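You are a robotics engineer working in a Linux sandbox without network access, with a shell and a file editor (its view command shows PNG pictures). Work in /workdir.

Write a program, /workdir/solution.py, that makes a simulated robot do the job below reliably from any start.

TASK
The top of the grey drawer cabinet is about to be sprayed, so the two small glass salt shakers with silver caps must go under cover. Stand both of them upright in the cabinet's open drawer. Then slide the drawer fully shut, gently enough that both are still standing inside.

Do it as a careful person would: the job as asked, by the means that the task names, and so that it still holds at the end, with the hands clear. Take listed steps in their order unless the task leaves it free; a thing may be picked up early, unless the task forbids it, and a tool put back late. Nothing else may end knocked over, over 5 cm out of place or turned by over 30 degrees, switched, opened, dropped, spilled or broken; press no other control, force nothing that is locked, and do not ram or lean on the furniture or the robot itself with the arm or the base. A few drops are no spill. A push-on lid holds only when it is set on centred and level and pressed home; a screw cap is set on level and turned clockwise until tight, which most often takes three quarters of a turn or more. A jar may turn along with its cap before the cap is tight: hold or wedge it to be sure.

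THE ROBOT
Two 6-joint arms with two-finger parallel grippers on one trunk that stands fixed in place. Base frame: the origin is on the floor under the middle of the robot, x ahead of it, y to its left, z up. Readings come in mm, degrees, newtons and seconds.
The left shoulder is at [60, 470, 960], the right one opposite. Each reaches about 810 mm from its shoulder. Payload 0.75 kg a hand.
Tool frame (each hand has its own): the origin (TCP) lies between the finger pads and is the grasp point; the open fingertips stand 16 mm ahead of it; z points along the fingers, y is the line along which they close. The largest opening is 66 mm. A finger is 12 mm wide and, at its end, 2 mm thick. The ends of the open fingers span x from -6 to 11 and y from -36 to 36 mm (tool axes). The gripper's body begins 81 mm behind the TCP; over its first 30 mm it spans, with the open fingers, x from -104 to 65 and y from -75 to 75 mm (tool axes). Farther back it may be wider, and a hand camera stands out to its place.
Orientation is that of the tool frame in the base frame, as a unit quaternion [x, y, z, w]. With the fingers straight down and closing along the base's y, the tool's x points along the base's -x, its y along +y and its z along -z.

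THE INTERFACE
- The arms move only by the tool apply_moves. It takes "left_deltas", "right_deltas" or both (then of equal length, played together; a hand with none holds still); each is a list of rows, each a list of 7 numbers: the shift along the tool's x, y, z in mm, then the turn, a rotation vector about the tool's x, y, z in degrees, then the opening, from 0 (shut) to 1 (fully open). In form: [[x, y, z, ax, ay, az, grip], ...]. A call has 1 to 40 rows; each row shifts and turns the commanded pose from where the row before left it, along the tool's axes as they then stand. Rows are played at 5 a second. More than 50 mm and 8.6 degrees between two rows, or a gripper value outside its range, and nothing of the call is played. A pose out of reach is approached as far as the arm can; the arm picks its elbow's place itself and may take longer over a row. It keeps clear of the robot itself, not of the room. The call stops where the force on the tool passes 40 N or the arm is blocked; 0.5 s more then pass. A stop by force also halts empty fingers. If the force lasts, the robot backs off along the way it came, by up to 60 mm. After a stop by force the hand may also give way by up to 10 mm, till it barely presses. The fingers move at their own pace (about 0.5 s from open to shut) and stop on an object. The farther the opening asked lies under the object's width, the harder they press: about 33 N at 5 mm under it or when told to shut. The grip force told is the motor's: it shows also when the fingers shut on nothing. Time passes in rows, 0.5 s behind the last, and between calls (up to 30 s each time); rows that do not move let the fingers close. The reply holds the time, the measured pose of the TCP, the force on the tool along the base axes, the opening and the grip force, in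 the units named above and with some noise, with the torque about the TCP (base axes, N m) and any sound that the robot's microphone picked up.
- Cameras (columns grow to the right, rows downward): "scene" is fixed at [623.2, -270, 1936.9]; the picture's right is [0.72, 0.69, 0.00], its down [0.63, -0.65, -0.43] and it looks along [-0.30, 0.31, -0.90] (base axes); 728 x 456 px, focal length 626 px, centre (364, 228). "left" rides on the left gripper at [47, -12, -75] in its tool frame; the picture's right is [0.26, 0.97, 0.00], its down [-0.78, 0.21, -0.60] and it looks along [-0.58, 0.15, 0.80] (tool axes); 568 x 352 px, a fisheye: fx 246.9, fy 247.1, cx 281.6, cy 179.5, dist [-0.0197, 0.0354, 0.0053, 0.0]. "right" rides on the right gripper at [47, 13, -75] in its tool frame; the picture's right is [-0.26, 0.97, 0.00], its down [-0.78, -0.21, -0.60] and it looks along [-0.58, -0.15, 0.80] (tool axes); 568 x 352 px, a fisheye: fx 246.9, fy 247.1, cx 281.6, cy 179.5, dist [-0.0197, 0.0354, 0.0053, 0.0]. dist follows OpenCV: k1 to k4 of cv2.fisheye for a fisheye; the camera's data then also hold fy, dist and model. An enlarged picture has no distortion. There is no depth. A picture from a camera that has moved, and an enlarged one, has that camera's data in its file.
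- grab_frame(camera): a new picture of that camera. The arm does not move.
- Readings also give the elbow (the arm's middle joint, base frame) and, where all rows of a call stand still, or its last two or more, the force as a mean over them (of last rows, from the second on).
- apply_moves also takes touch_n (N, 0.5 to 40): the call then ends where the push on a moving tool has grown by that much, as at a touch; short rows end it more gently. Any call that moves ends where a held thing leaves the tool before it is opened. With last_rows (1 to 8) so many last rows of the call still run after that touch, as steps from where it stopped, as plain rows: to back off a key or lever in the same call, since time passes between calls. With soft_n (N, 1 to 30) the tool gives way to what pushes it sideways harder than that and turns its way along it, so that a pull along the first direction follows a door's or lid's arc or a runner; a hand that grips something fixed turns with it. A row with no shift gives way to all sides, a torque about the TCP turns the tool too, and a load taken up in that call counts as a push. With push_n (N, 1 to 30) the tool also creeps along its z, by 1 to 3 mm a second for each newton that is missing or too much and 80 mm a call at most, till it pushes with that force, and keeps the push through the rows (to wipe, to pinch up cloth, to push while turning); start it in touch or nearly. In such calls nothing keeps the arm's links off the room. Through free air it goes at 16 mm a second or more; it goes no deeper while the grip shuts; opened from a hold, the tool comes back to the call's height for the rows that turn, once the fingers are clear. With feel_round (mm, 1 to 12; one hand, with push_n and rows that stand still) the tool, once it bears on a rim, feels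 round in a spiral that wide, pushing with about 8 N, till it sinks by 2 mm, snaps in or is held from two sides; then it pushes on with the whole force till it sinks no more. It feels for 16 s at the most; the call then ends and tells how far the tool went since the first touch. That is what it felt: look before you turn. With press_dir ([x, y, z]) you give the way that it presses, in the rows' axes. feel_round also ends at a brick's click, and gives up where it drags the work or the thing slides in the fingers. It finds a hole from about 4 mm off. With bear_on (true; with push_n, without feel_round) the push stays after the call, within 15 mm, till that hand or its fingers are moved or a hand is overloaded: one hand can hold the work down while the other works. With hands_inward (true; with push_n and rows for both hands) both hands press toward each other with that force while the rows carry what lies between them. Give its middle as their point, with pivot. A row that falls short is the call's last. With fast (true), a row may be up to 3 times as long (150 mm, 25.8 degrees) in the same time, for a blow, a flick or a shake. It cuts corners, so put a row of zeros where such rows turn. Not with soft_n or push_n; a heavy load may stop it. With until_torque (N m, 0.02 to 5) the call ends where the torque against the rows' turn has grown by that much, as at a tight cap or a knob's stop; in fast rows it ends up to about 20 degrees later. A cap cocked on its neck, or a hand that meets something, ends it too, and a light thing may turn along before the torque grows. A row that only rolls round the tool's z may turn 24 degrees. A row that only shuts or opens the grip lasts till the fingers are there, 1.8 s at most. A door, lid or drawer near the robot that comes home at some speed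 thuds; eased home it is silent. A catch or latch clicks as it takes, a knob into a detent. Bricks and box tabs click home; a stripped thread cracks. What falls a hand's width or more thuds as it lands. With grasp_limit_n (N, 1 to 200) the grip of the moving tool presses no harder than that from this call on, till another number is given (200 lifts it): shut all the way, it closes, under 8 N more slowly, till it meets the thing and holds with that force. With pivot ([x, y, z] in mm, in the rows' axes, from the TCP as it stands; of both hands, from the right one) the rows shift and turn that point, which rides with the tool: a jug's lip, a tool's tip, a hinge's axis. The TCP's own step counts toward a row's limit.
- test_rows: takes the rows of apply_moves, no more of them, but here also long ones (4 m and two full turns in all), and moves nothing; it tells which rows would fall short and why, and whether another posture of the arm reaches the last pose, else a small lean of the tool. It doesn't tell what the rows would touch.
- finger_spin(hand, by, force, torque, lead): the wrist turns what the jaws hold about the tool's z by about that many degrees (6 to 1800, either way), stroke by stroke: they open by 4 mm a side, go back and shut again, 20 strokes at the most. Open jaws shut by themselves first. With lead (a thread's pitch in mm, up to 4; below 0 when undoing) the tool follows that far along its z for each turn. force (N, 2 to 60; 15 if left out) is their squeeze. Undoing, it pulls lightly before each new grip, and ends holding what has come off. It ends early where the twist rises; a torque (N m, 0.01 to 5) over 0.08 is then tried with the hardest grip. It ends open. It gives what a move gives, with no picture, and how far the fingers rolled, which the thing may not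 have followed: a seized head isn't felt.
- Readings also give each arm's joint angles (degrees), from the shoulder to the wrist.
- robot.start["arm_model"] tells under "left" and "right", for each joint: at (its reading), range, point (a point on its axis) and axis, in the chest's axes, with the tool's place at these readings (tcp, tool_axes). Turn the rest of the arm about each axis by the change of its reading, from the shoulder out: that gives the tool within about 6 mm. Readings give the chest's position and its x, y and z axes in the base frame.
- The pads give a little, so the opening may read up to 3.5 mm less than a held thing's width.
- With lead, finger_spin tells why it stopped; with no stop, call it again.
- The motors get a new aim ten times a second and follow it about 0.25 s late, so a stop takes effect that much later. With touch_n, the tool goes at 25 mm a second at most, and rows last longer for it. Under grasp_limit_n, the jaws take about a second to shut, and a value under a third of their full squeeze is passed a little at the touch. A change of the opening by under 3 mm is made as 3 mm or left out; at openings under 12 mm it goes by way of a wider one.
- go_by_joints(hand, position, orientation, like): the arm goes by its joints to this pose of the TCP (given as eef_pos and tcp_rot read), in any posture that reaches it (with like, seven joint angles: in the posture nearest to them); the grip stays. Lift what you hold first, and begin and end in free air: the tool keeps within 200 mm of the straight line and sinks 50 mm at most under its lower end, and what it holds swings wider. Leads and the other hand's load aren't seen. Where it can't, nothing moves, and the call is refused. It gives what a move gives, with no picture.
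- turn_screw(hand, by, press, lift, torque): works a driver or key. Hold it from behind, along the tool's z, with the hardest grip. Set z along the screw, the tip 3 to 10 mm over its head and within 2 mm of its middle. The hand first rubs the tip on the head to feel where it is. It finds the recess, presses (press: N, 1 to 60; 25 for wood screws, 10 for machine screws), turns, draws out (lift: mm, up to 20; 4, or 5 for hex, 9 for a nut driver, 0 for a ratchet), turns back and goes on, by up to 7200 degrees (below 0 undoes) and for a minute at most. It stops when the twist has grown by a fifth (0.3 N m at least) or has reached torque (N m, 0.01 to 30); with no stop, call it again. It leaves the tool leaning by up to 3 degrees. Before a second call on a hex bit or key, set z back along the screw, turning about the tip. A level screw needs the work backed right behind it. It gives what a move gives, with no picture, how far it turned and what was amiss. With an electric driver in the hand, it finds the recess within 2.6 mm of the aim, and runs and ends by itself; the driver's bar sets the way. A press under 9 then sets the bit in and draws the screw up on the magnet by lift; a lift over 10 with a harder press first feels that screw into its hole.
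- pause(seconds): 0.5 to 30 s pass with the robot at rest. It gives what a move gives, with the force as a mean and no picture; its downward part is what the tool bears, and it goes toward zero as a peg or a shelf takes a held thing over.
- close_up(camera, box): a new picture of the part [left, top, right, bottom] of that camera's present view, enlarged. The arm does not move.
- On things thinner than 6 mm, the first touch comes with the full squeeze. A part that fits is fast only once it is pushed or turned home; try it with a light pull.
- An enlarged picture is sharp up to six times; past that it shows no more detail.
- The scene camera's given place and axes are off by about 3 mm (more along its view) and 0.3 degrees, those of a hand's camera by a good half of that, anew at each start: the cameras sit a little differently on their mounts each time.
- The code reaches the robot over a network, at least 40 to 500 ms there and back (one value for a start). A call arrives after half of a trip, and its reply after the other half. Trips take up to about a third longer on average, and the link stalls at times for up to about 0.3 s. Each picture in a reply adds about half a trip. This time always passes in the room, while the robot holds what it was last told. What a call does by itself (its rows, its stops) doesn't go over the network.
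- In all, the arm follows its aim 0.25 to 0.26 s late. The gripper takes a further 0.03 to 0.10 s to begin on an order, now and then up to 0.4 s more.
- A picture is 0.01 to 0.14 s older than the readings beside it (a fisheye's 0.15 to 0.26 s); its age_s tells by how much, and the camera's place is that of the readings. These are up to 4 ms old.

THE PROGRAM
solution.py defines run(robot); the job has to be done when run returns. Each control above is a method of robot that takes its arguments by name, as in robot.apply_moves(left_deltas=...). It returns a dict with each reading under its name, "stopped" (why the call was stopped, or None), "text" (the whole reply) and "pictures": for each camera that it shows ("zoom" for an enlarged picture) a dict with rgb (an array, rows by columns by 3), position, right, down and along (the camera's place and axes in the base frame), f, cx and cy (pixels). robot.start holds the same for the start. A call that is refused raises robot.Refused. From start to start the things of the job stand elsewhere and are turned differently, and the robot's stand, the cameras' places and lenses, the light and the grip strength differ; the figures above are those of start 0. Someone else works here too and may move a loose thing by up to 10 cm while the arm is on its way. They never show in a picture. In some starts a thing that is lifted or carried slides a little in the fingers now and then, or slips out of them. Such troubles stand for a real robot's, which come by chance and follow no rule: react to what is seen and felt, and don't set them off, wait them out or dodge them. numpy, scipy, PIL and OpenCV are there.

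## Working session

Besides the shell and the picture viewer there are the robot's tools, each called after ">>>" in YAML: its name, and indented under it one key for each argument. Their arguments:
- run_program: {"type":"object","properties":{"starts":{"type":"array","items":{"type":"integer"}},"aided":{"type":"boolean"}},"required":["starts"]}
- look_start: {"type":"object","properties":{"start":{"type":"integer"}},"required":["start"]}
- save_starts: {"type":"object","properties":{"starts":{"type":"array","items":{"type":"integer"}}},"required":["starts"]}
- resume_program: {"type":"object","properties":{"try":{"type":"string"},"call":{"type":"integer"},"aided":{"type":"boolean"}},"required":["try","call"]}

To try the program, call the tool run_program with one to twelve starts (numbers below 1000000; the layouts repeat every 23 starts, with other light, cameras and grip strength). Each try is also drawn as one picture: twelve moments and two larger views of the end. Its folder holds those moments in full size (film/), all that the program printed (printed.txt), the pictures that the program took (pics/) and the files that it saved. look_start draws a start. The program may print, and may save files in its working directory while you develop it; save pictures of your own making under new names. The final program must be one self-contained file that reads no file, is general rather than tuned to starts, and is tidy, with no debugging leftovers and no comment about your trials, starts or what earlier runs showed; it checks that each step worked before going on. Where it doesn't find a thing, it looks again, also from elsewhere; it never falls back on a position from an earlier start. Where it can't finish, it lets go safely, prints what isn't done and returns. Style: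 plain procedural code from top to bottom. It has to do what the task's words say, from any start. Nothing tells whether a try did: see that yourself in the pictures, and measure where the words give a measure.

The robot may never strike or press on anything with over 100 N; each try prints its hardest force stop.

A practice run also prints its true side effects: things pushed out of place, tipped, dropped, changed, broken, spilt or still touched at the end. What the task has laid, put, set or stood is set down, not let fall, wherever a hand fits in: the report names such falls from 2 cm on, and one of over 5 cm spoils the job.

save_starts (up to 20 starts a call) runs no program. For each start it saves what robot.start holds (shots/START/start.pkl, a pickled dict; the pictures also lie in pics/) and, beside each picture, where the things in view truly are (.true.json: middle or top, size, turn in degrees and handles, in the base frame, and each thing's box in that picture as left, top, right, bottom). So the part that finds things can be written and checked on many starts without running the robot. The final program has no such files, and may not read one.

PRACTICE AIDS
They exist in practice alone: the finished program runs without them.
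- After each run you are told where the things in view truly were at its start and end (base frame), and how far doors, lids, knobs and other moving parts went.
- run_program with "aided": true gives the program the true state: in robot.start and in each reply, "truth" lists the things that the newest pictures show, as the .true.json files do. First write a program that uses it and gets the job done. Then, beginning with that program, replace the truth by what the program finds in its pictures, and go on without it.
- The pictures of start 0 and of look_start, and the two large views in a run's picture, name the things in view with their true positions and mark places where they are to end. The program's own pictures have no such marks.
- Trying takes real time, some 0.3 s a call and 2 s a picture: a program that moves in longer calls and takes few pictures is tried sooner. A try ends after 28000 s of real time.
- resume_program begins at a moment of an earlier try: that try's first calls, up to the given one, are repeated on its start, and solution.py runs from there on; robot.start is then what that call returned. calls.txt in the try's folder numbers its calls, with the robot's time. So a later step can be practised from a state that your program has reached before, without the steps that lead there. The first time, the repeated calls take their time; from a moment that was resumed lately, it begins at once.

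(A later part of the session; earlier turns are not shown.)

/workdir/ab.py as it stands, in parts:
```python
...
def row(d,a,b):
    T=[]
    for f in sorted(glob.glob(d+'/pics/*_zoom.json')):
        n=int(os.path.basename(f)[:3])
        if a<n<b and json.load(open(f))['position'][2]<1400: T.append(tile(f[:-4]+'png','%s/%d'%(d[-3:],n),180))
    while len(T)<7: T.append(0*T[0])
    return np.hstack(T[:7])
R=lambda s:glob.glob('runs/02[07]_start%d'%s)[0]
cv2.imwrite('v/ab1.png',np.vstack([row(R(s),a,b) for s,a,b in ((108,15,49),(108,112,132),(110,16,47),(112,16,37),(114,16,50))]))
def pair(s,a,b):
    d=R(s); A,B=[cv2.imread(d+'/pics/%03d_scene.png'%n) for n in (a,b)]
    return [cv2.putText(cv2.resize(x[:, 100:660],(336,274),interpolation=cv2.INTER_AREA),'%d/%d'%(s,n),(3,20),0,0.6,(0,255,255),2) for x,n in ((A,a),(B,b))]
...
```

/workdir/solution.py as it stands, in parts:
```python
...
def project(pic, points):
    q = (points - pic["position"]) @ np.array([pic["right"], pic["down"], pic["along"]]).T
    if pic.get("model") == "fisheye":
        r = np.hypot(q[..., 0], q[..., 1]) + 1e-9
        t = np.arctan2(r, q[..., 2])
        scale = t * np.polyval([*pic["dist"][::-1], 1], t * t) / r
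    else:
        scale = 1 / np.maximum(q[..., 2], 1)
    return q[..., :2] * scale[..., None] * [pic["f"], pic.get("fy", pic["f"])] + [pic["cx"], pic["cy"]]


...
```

>>> resume_program:
  try: "027_start114"
  call: 172
  aided: true

```text
start 114: the program ran to its end; ended at 300 s after 8 calls; force stops 0; side effects: none; picture: runs/029_start114/film.png
truly, at the start (base frame, mm): salt shaker middle [512.0, -372.0, 936.0], turned 66.0 degrees; tart tins drawer inside top [412.0, -200.0, 764.0], turned -135.0 degrees; salt shaker middle [601.0, -344.0, 936.0], turned -119.0 degrees; tart tins drawer middle [374.0, -161.0, 796.0], slid to 200.0 (shut 0.0, open 228.0); sponge middle [431.0, -474.0, 916.0]; descaler spray bottle middle [432.0, -615.0, 1028.0], turned 45.0 degrees; dariole molds drawer middle [360.0, -458.0, 796.0], slid to 0.0 (shut 0.0, open 228.0)
truly, at the end (base frame, mm): salt shaker middle [561.0, -299.0, 800.0], turned 41.0 degrees; salt shaker middle [500.0, -319.0, 800.0], turned 151.0 degrees; tart tins drawer middle [515.0, -303.0, 796.0], slid to -0.0 (shut 0.0, open 228.0); tart tin middle [683.0, -193.0, 910.0], turned -136.0 degrees; sponge middle [431.0, -474.0, 916.0]; dariole molds drawer middle [360.0, -458.0, 796.0], slid to 0.0 (shut 0.0, open 228.0); nozzles drawer middle [670.0, -148.0, 796.0], slid to 0.0 (shut 0.0, open 228.0); napkin rings drawer middle [515.0, -303.0, 675.0], slid to 0.0 (shut 0.0, open 228.0); piping nozzle middle [693.0, -248.0, 784.0], turned -3.0 degrees; napkin ring middle [523.0, -370.0, 657.0], turned -90.0 degrees; egg cups drawer middle [360.0, -458.0, 675.0], slid to 0.0 (shut 0.0, open 228.0); dariole mold middle [370.0, -528.0, 791.0], turned -87.0 degrees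; pourers drawer middle [670.0, -148.0, 675.0], slid to 0.0 (shut 0.0, open 228.0); piping nozzle middle [729.0, -210.0, 784.0], turned 157.0 degrees; measuring cups drawer middle [515.0, -303.0, 553.0], slid to 0.0 (shut 0.0, open 228.0); piping nozzle middle [770.0, -168.0, 784.0], turned 85.0 degrees
truly, parts that move: tart tins drawer slides from 0 (shut) to 228 (open) mm: 200 at the start, -0 to 200 on the way, -0 at the end; dariole molds drawer slides from 0 (shut) to 228 (open) mm: 0 at the start, 0 to 0 on the way, 0 at the end; napkin rings drawer slides from 0 (shut) to 228 (open) mm: 0 at the start, 0 to 0 on the way, 0 at the end; egg cups drawer slides from 0 (shut) to 228 (open) mm: 0 at the start, 0 to 0 on the way, 0 at the end; nozzles drawer slides from 0 (shut) to 228 (open) mm: 0 at the start, 0 to 0 on the way, 0 at the end; pourers drawer slides from 0 (shut) to 228 (open) mm: 0 at the start, 0 to 0 on the way, 0 at the end; measuring cups drawer slides from 0 (shut) to 228 (open) mm: 0 at the start, 0 to 0 on the way, 0 at the end; card stands drawer slides from 0 (shut) to 228 (open) mm: 0 at the start, 0 to 0 on the way, 0 at the end
{-150: [([561.0, -299.0, 800.0], 0), ([500.0, -319.0, 800.0], 0)], -130: [([561.0, -299.0, 800.0], 0), ([500.0, -319.0, 800.0], 0)]}
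```

>>> resume_program:
  try: "027_start115"
  call: 175
  aided: true

```text
start 115: the program ran to its end; ended at 306 s after 7 calls; force stops 0; side effects: none; picture: runs/030_start115/film.png
truly, at the start (base frame, mm): salt shaker middle [526.0, -72.0, 936.0], turned 65.0 degrees; tart tins drawer inside top [433.0, 100.0, 764.0], turned -90.0 degrees; salt shaker middle [545.0, 44.0, 936.0], turned -139.0 degrees; tart tins drawer middle [378.0, 100.0, 796.0], slid to 200.0 (shut 0.0, open 228.0); tart tin middle [619.0, 297.0, 910.0], turned -91.0 degrees; sponge middle [640.0, -80.0, 916.0]; dariole molds drawer middle [578.0, -119.0, 796.0], slid to 0.0 (shut 0.0, open 228.0); nozzles drawer middle [578.0, 319.0, 796.0], slid to 0.0 (shut 0.0, open 228.0); descaler spray bottle middle [740.0, -180.0, 1028.0], turned 90.0 degrees; descaler spray trigger middle [740.0, -219.0, 1102.0], turned to -0.0 degrees (shut 0.0, open 24.0)
truly, at the end (base frame, mm): salt shaker middle [562.0, 73.0, 800.0], turned 110.0 degrees; salt shaker middle [619.0, 131.0, 800.0], turned -73.0 degrees; tart tins drawer middle [578.0, 100.0, 796.0], slid to -0.0 (shut 0.0, open 228.0); dariole mold middle [554.0, -77.0, 791.0], turned 26.0 degrees; tart tin middle [619.0, 297.0, 910.0], turned -91.0 degrees; nozzles drawer middle [578.0, 319.0, 796.0], slid to 0.0 (shut 0.0, open 228.0); napkin rings drawer middle [578.0, 100.0, 675.0], slid to 0.0 (shut 0.0, open 228.0); sponge middle [640.0, -80.0, 916.0]; dariole molds drawer middle [578.0, -119.0, 796.0], slid to 0.0 (shut 0.0, open 228.0); pourers drawer middle [578.0, 319.0, 675.0], slid to 0.0 (shut 0.0, open 228.0); egg cups drawer middle [578.0, -119.0, 675.0], slid to 0.0 (shut 0.0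, open 228.0); dariole mold middle [635.0, -162.0, 791.0], turned -42.0 degrees; measuring cups drawer middle [578.0, 100.0, 553.0], slid to 0.0 (shut 0.0, open 228.0)
truly, parts that move: tart tins drawer slides from 0 (shut) to 228 (open) mm: 200 at the start, -0 to 200 on the way, -0 at the end; dariole molds drawer slides from 0 (shut) to 228 (open) mm: 0 at the start, 0 to 0 on the way, 0 at the end; nozzles drawer slides from 0 (shut) to 228 (open) mm: 0 at the start, 0 to 0 on the way, 0 at the end; descaler spray trigger turns from 0 (shut) to 24 (open) degrees: -0 at the start, -0 to -0 on the way, -0 at the end; pourers drawer slides from 0 (shut) to 228 (open) mm: 0 at the start, 0 to 0 on the way, 0 at the end; napkin rings drawer slides from 0 (shut) to 228 (open) mm: 0 at the start, 0 to 0 on the way, 0 at the end; egg cups drawer slides from 0 (shut) to 228 (open) mm: 0 at the start, 0 to 0 on the way, 0 at the end; measuring cups drawer slides from 0 (shut) to 228 (open) mm: 0 at the start, 0 to 0 on the way, 0 at the end
{-150: [([562.0, 73.0, 800.0], 0), ([619.0, 131.0, 800.0], 0)], -130: [([562.0, 73.0, 800.0], 0), ([619.0, 131.0, 800.0], 0)]}
```

>>> resume_program:
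  try: "027_start119"
  call: 148
  aided: true

```text
start 119: the program ran to its end; ended at 299 s after 7 calls; force stops 0; side effects: none; picture: runs/031_start119/film.png
truly, at the start (base frame, mm): salt shaker middle [533.0, -189.0, 936.0], turned 95.0 degrees; tart tins drawer inside top [432.0, -100.0, 764.0], turned -90.0 degrees; salt shaker middle [674.0, -184.0, 936.0], turned -37.0 degrees; tart tins drawer middle [378.0, -100.0, 796.0], slid to 200.0 (shut 0.0, open 228.0); tart tin middle [619.0, 97.0, 910.0], turned -91.0 degrees; sponge middle [640.0, -280.0, 916.0]; nozzles drawer middle [578.0, 119.0, 796.0], slid to 0.0 (shut 0.0, open 228.0); dariole molds drawer middle [578.0, -319.0, 796.0], slid to 0.0 (shut 0.0, open 228.0); descaler spray trigger middle [740.0, -419.0, 1102.0], turned to -0.0 degrees (shut 0.0, open 24.0); descaler spray bottle middle [740.0, -380.0, 1028.0], turned 90.0 degrees
truly, at the end (base frame, mm): salt shaker middle [605.0, -60.0, 800.0], turned 105.0 degrees; salt shaker middle [614.0, -132.0, 800.0], turned -70.0 degrees; tart tins drawer middle [578.0, -100.0, 796.0], slid to -0.0 (shut 0.0, open 228.0); sponge middle [640.0, -280.0, 916.0]; tart tin middle [619.0, 97.0, 910.0], turned -91.0 degrees; dariole molds drawer middle [578.0, -319.0, 796.0], slid to 0.0 (shut 0.0, open 228.0); napkin rings drawer middle [578.0, -100.0, 675.0], slid to 0.0 (shut 0.0, open 228.0); nozzles drawer middle [578.0, 119.0, 796.0], slid to 0.0 (shut 0.0, open 228.0); egg cups drawer middle [578.0, -319.0, 675.0], slid to 0.0 (shut 0.0, open 228.0); dariole mold middle [635.0, -362.0, 791.0], turned -42.0 degrees; pourers drawer middle [578.0, 119.0, 675.0], slid to 0.0 (shut 0.0, open 228.0); measuring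 cups drawer middle [578.0, -100.0, 553.0], slid to 0.0 (shut 0.0, open 228.0)
truly, parts that move: tart tins drawer slides from 0 (shut) to 228 (open) mm: 200 at the start, -0 to 200 on the way, -0 at the end; nozzles drawer slides from 0 (shut) to 228 (open) mm: 0 at the start, 0 to 0 on the way, 0 at the end; dariole molds drawer slides from 0 (shut) to 228 (open) mm: 0 at the start, 0 to 0 on the way, 0 at the end; descaler spray trigger turns from 0 (shut) to 24 (open) degrees: -0 at the start, -0 to -0 on the way, -0 at the end; egg cups drawer slides from 0 (shut) to 228 (open) mm: 0 at the start, 0 to 0 on the way, 0 at the end; napkin rings drawer slides from 0 (shut) to 228 (open) mm: 0 at the start, 0 to 0 on the way, 0 at the end; measuring cups drawer slides from 0 (shut) to 228 (open) mm: 0 at the start, 0 to 0 on the way, 0 at the end; pourers drawer slides from 0 (shut) to 228 (open) mm: 0 at the start, 0 to 0 on the way, 0 at the end
{-150: [([605.0, -60.0, 800.0], 0), ([614.0, -132.0, 800.0], 0)], -130: [([605.0, -60.0, 800.0], 0), ([614.0, -132.0, 800.0], 0)]}
```

>>> resume_program:
  try: "027_start120"
  call: 146
  aided: true

```text
start 120: the program ran to its end; ended at 291 s after 8 calls; force stops 0; side effects: none; picture: runs/032_start120/film.png
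truly, at the start (base frame, mm): salt shaker middle [536.0, -385.0, 936.0], turned 176.0 degrees; tart tins drawer inside top [412.0, -200.0, 764.0], turned -135.0 degrees; salt shaker middle [457.0, -296.0, 936.0], turned 125.0 degrees; tart tins drawer middle [374.0, -161.0, 796.0], slid to 200.0 (shut 0.0, open 228.0); sponge middle [431.0, -474.0, 916.0]; descaler spray bottle middle [432.0, -615.0, 1028.0], turned 45.0 degrees; descaler spray trigger middle [404.0, -643.0, 1102.0], turned to -0.0 degrees (shut 0.0, open 24.0); dariole molds drawer middle [360.0, -458.0, 796.0], slid to 0.0 (shut 0.0, open 228.0); egg cups drawer middle [360.0, -458.0, 675.0], slid to 0.0 (shut 0.0, open 228.0); tart tin middle [683.0, -193.0, 910.0], turned -136.0 degrees
truly, at the end (base frame, mm): salt shaker middle [560.0, -298.0, 800.0], turned 149.0 degrees; salt shaker middle [507.0, -315.0, 800.0], turned 121.0 degrees; tart tins drawer middle [515.0, -303.0, 796.0], slid to -0.0 (shut 0.0, open 228.0); sponge middle [431.0, -474.0, 916.0]; tart tin middle [683.0, -193.0, 910.0], turned -136.0 degrees; dariole molds drawer middle [360.0, -458.0, 796.0], slid to 0.0 (shut 0.0, open 228.0); napkin rings drawer middle [515.0, -303.0, 675.0], slid to 0.0 (shut 0.0, open 228.0); nozzles drawer middle [670.0, -148.0, 796.0], slid to 0.0 (shut 0.0, open 228.0); dariole mold middle [429.0, -465.0, 791.0], turned 89.0 degrees; egg cups drawer middle [360.0, -458.0, 675.0], slid to 0.0 (shut 0.0, open 228.0); pourers drawer middle [670.0, -148.0, 675.0], slid to 0.0 (shut 0.0, open 228.0); piping nozzle middle [729.0, -210.0, 784.0], turned 157.0 degrees; measuring cups drawer middle [515.0, -303.0, 553.0], slid to 0.0 (shut 0.0, open 228.0)
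truly, parts that move: tart tins drawer slides from 0 (shut) to 228 (open) mm: 200 at the start, -0 to 200 on the way, -0 at the end; descaler spray trigger turns from 0 (shut) to 24 (open) degrees: -0 at the start, -0 to -0 on the way, -0 at the end; dariole molds drawer slides from 0 (shut) to 228 (open) mm: 0 at the start, 0 to 0 on the way, 0 at the end; egg cups drawer slides from 0 (shut) to 228 (open) mm: 0 at the start, 0 to 0 on the way, 0 at the end; napkin rings drawer slides from 0 (shut) to 228 (open) mm: 0 at the start, 0 to 0 on the way, 0 at the end; nozzles drawer slides from 0 (shut) to 228 (open) mm: 0 at the start, 0 to 0 on the way, 0 at the end; pourers drawer slides from 0 (shut) to 228 (open) mm: 0 at the start, 0 to 0 on the way, 0 at the end; measuring cups drawer slides from 0 (shut) to 228 (open) mm: 0 at the start, 0 to 0 on the way, 0 at the end
{-150: [([560.0, -298.0, 800.0], 0), ([507.0, -315.0, 800.0], 0)], -130: [([560.0, -298.0, 800.0], 0), ([507.0, -315.0, 800.0], 0)]}
```

>>> resume_program:
  try: "027_start122"
  call: 134
  aided: true

```text
start 122: the program ran to its end; ended at 235 s after 8 calls; force stops 0; side effects: none; picture: runs/033_start122/film.png
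truly, at the start (base frame, mm): salt shaker middle [436.0, -366.0, 936.0], turned 130.0 degrees; tart tins drawer inside top [412.0, -200.0, 764.0], turned -135.0 degrees; salt shaker middle [573.0, -266.0, 936.0], turned 158.0 degrees; tart tins drawer middle [374.0, -161.0, 796.0], slid to 200.0 (shut 0.0, open 228.0); descaler spray trigger middle [404.0, -643.0, 1102.0], turned to -0.0 degrees (shut 0.0, open 24.0); sponge middle [431.0, -474.0, 916.0]; descaler spray bottle middle [432.0, -615.0, 1028.0], turned 45.0 degrees; dariole molds drawer middle [360.0, -458.0, 796.0], slid to 0.0 (shut 0.0, open 228.0); dariole mold middle [310.0, -470.0, 791.0], turned -120.0 degrees; dariole mold middle [373.0, -411.0, 791.0], turned -19.0 degrees; dariole mold middle [370.0, -528.0, 791.0], turned -87.0 degrees
truly, at the end (base frame, mm): salt shaker middle [497.0, -307.0, 800.0], turned 130.0 degrees; salt shaker middle [560.0, -299.0, 800.0], turned 132.0 degrees; tart tins drawer middle [515.0, -303.0, 796.0], slid to -0.0 (shut 0.0, open 228.0); tart tin middle [683.0, -193.0, 910.0], turned -136.0 degrees; sponge middle [431.0, -474.0, 916.0]; nozzles drawer middle [670.0, -148.0, 796.0], slid to 0.0 (shut 0.0, open 228.0); dariole molds drawer middle [360.0, -458.0, 796.0], slid to 0.0 (shut 0.0, open 228.0); napkin rings drawer middle [515.0, -303.0, 675.0], slid to 0.0 (shut 0.0, open 228.0); pourers drawer middle [670.0, -148.0, 675.0], slid to 0.0 (shut 0.0, open 228.0); piping nozzle middle [729.0, -210.0, 784.0], turned 157.0 degrees; egg cups drawer middle [360.0, -458.0, 675.0], slid to 0.0 (shut 0.0, open 228.0); dariole mold middle [370.0, -528.0, 791.0], turned -87.0 degrees; piping nozzle middle [770.0, -168.0, 784.0], turned 85.0 degrees
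truly, parts that move: tart tins drawer slides from 0 (shut) to 228 (open) mm: 200 at the start, -0 to 200 on the way, -0 at the end; descaler spray trigger turns from 0 (shut) to 24 (open) degrees: -0 at the start, -0 to -0 on the way, -0 at the end; dariole molds drawer slides from 0 (shut) to 228 (open) mm: 0 at the start, 0 to 0 on the way, 0 at the end; nozzles drawer slides from 0 (shut) to 228 (open) mm: 0 at the start, 0 to 0 on the way, 0 at the end; napkin rings drawer slides from 0 (shut) to 228 (open) mm: 0 at the start, 0 to 0 on the way, 0 at the end; egg cups drawer slides from 0 (shut) to 228 (open) mm: 0 at the start, 0 to 0 on the way, 0 at the end; pourers drawer slides from 0 (shut) to 228 (open) mm: 0 at the start, 0 to 0 on the way, 0 at the end; measuring cups drawer slides from 0 (shut) to 228 (open) mm: 0 at the start, 0 to 0 on the way, 0 at the end
{-150: [([497.0, -307.0, 800.0], 0), ([560.0, -299.0, 800.0], 0)], -130: [([497.0, -307.0, 800.0], 0), ([560.0, -299.0, 800.0], 0)]}
```

```bash
cd /workdir && cp final_v1.py solution.py && cmp solution.py runs/027_start122/solution.py && echo restored
```

```text
restored
```

```bash
cd /workdir && cmp solution.py final_v1.py && cmp solution.py runs/027_start122/solution.py && echo "final in place" && grep -n -i -E "truth|dbg|open\(|pickle|start ?[0-9]" solution.py; python - <<'E'
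import glob,json,os,cv2,numpy as np
R=lambda s:glob.glob('runs/02[07]_start%d'%s)[0]
def t(f,lab,crop=False):
    im=cv2.imread(f)
    if crop: im=im[:,100:660]
    s=min(320/im.shape[1],262/im.shape[0]); im=cv2.resize(im,None,fx=s,fy=s,interpolation=cv2.INTER_AREA)
    c=np.zeros((263,321,3),np.uint8); c[:im.shape[0],:im.shape[1]]=im
    return cv2.putText(c,lab,(3,20),0,0.6,(0,255,255),2)
T=[t(R(s)+'/pics/%03d_scene.png'%n,'%d/%d'%(s,n),True) for s,n in ((108,15),(108,49),(114,16),(114,50),(110,16),(110,47))]
for s,a,b in ((108,122,132),(112,26,37)):
    for f in sorted(glob.glob(R(s)+'/pics/*_zoom.json')):
        n=int(os.path.basename(f)[:3])
        if a<n<b and json.load(open(f))['position'][2]>1400: T.append(t(f[:-4]+'png','%d/%d other'%(s,n)))
cv2.imwrite('v/ab3.png',np.vstack([np.hstack(T[:4]),np.hstack(T[4:8])]))
E
sed -n 28,50p runs/020_start108/calls.txt | tr '\n' ';'; echo; sed -n 30,52p runs/027_start114/calls.txt | tr '\n' ';'
```

```text
final in place
28 62.8 s close_up;29 64.7 s apply_moves;30 64.9 s close_up;31 67.0 s apply_moves;32 67.2 s close_up;33 70.2 s apply_moves;34 71.3 s apply_moves;35 73.2 s apply_moves;36 75.2 s apply_moves;37 81.0 s apply_moves;38 81.2 s grab_frame;39 81.5 s close_up;40 82.3 s close_up;41 83.3 s close_up;42 84.3 s close_up;43 92.3 s apply_moves;44 97.6 s apply_moves;45 98.7 s apply_moves;46 99.8 s apply_moves;47 100.9 s apply_moves;48 101.0 s close_up;49 103.4 s apply_moves;50 103.5 s close_up;
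30 60.0 s apply_moves;31 60.2 s close_up;32 62.7 s apply_moves;33 62.8 s close_up;34 64.6 s apply_moves;35 64.8 s close_up;36 67.5 s apply_moves;37 69.2 s apply_moves;38 71.2 s apply_moves;39 75.1 s apply_moves;40 75.3 s grab_frame;41 75.5 s close_up;42 76.4 s close_up;43 77.3 s close_up;44 78.1 s close_up;45 83.7 s apply_moves;46 87.4 s apply_moves;47 88.5 s apply_moves;48 88.7 s close_up;49 91.0 s apply_moves;50 92.0 s apply_moves;51 92.2 s close_up;52 94.1 s apply_moves;
```

View /workdir/v/ab3.png

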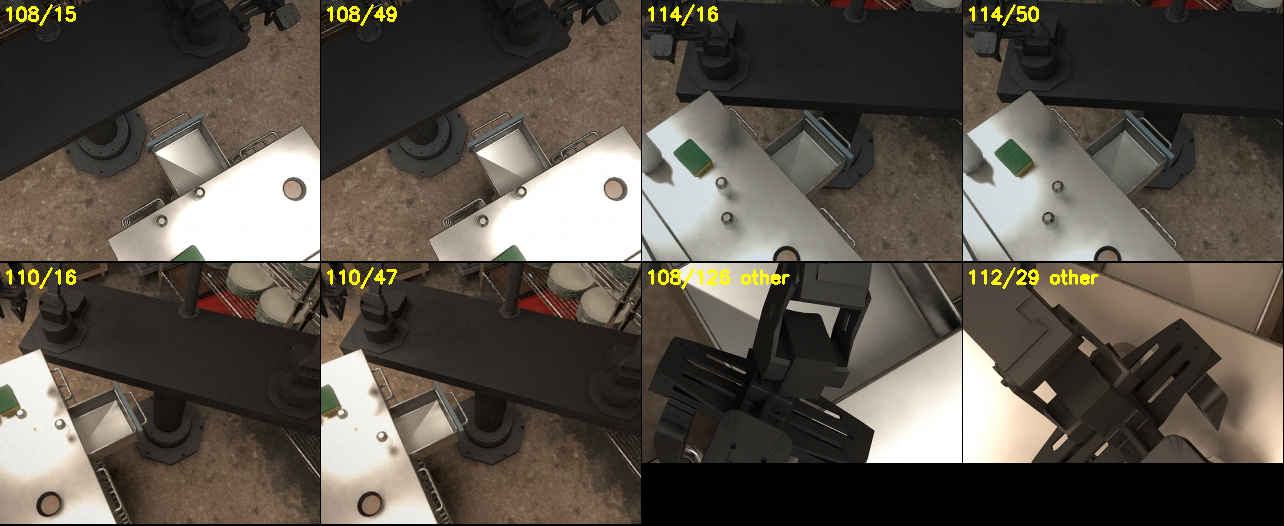

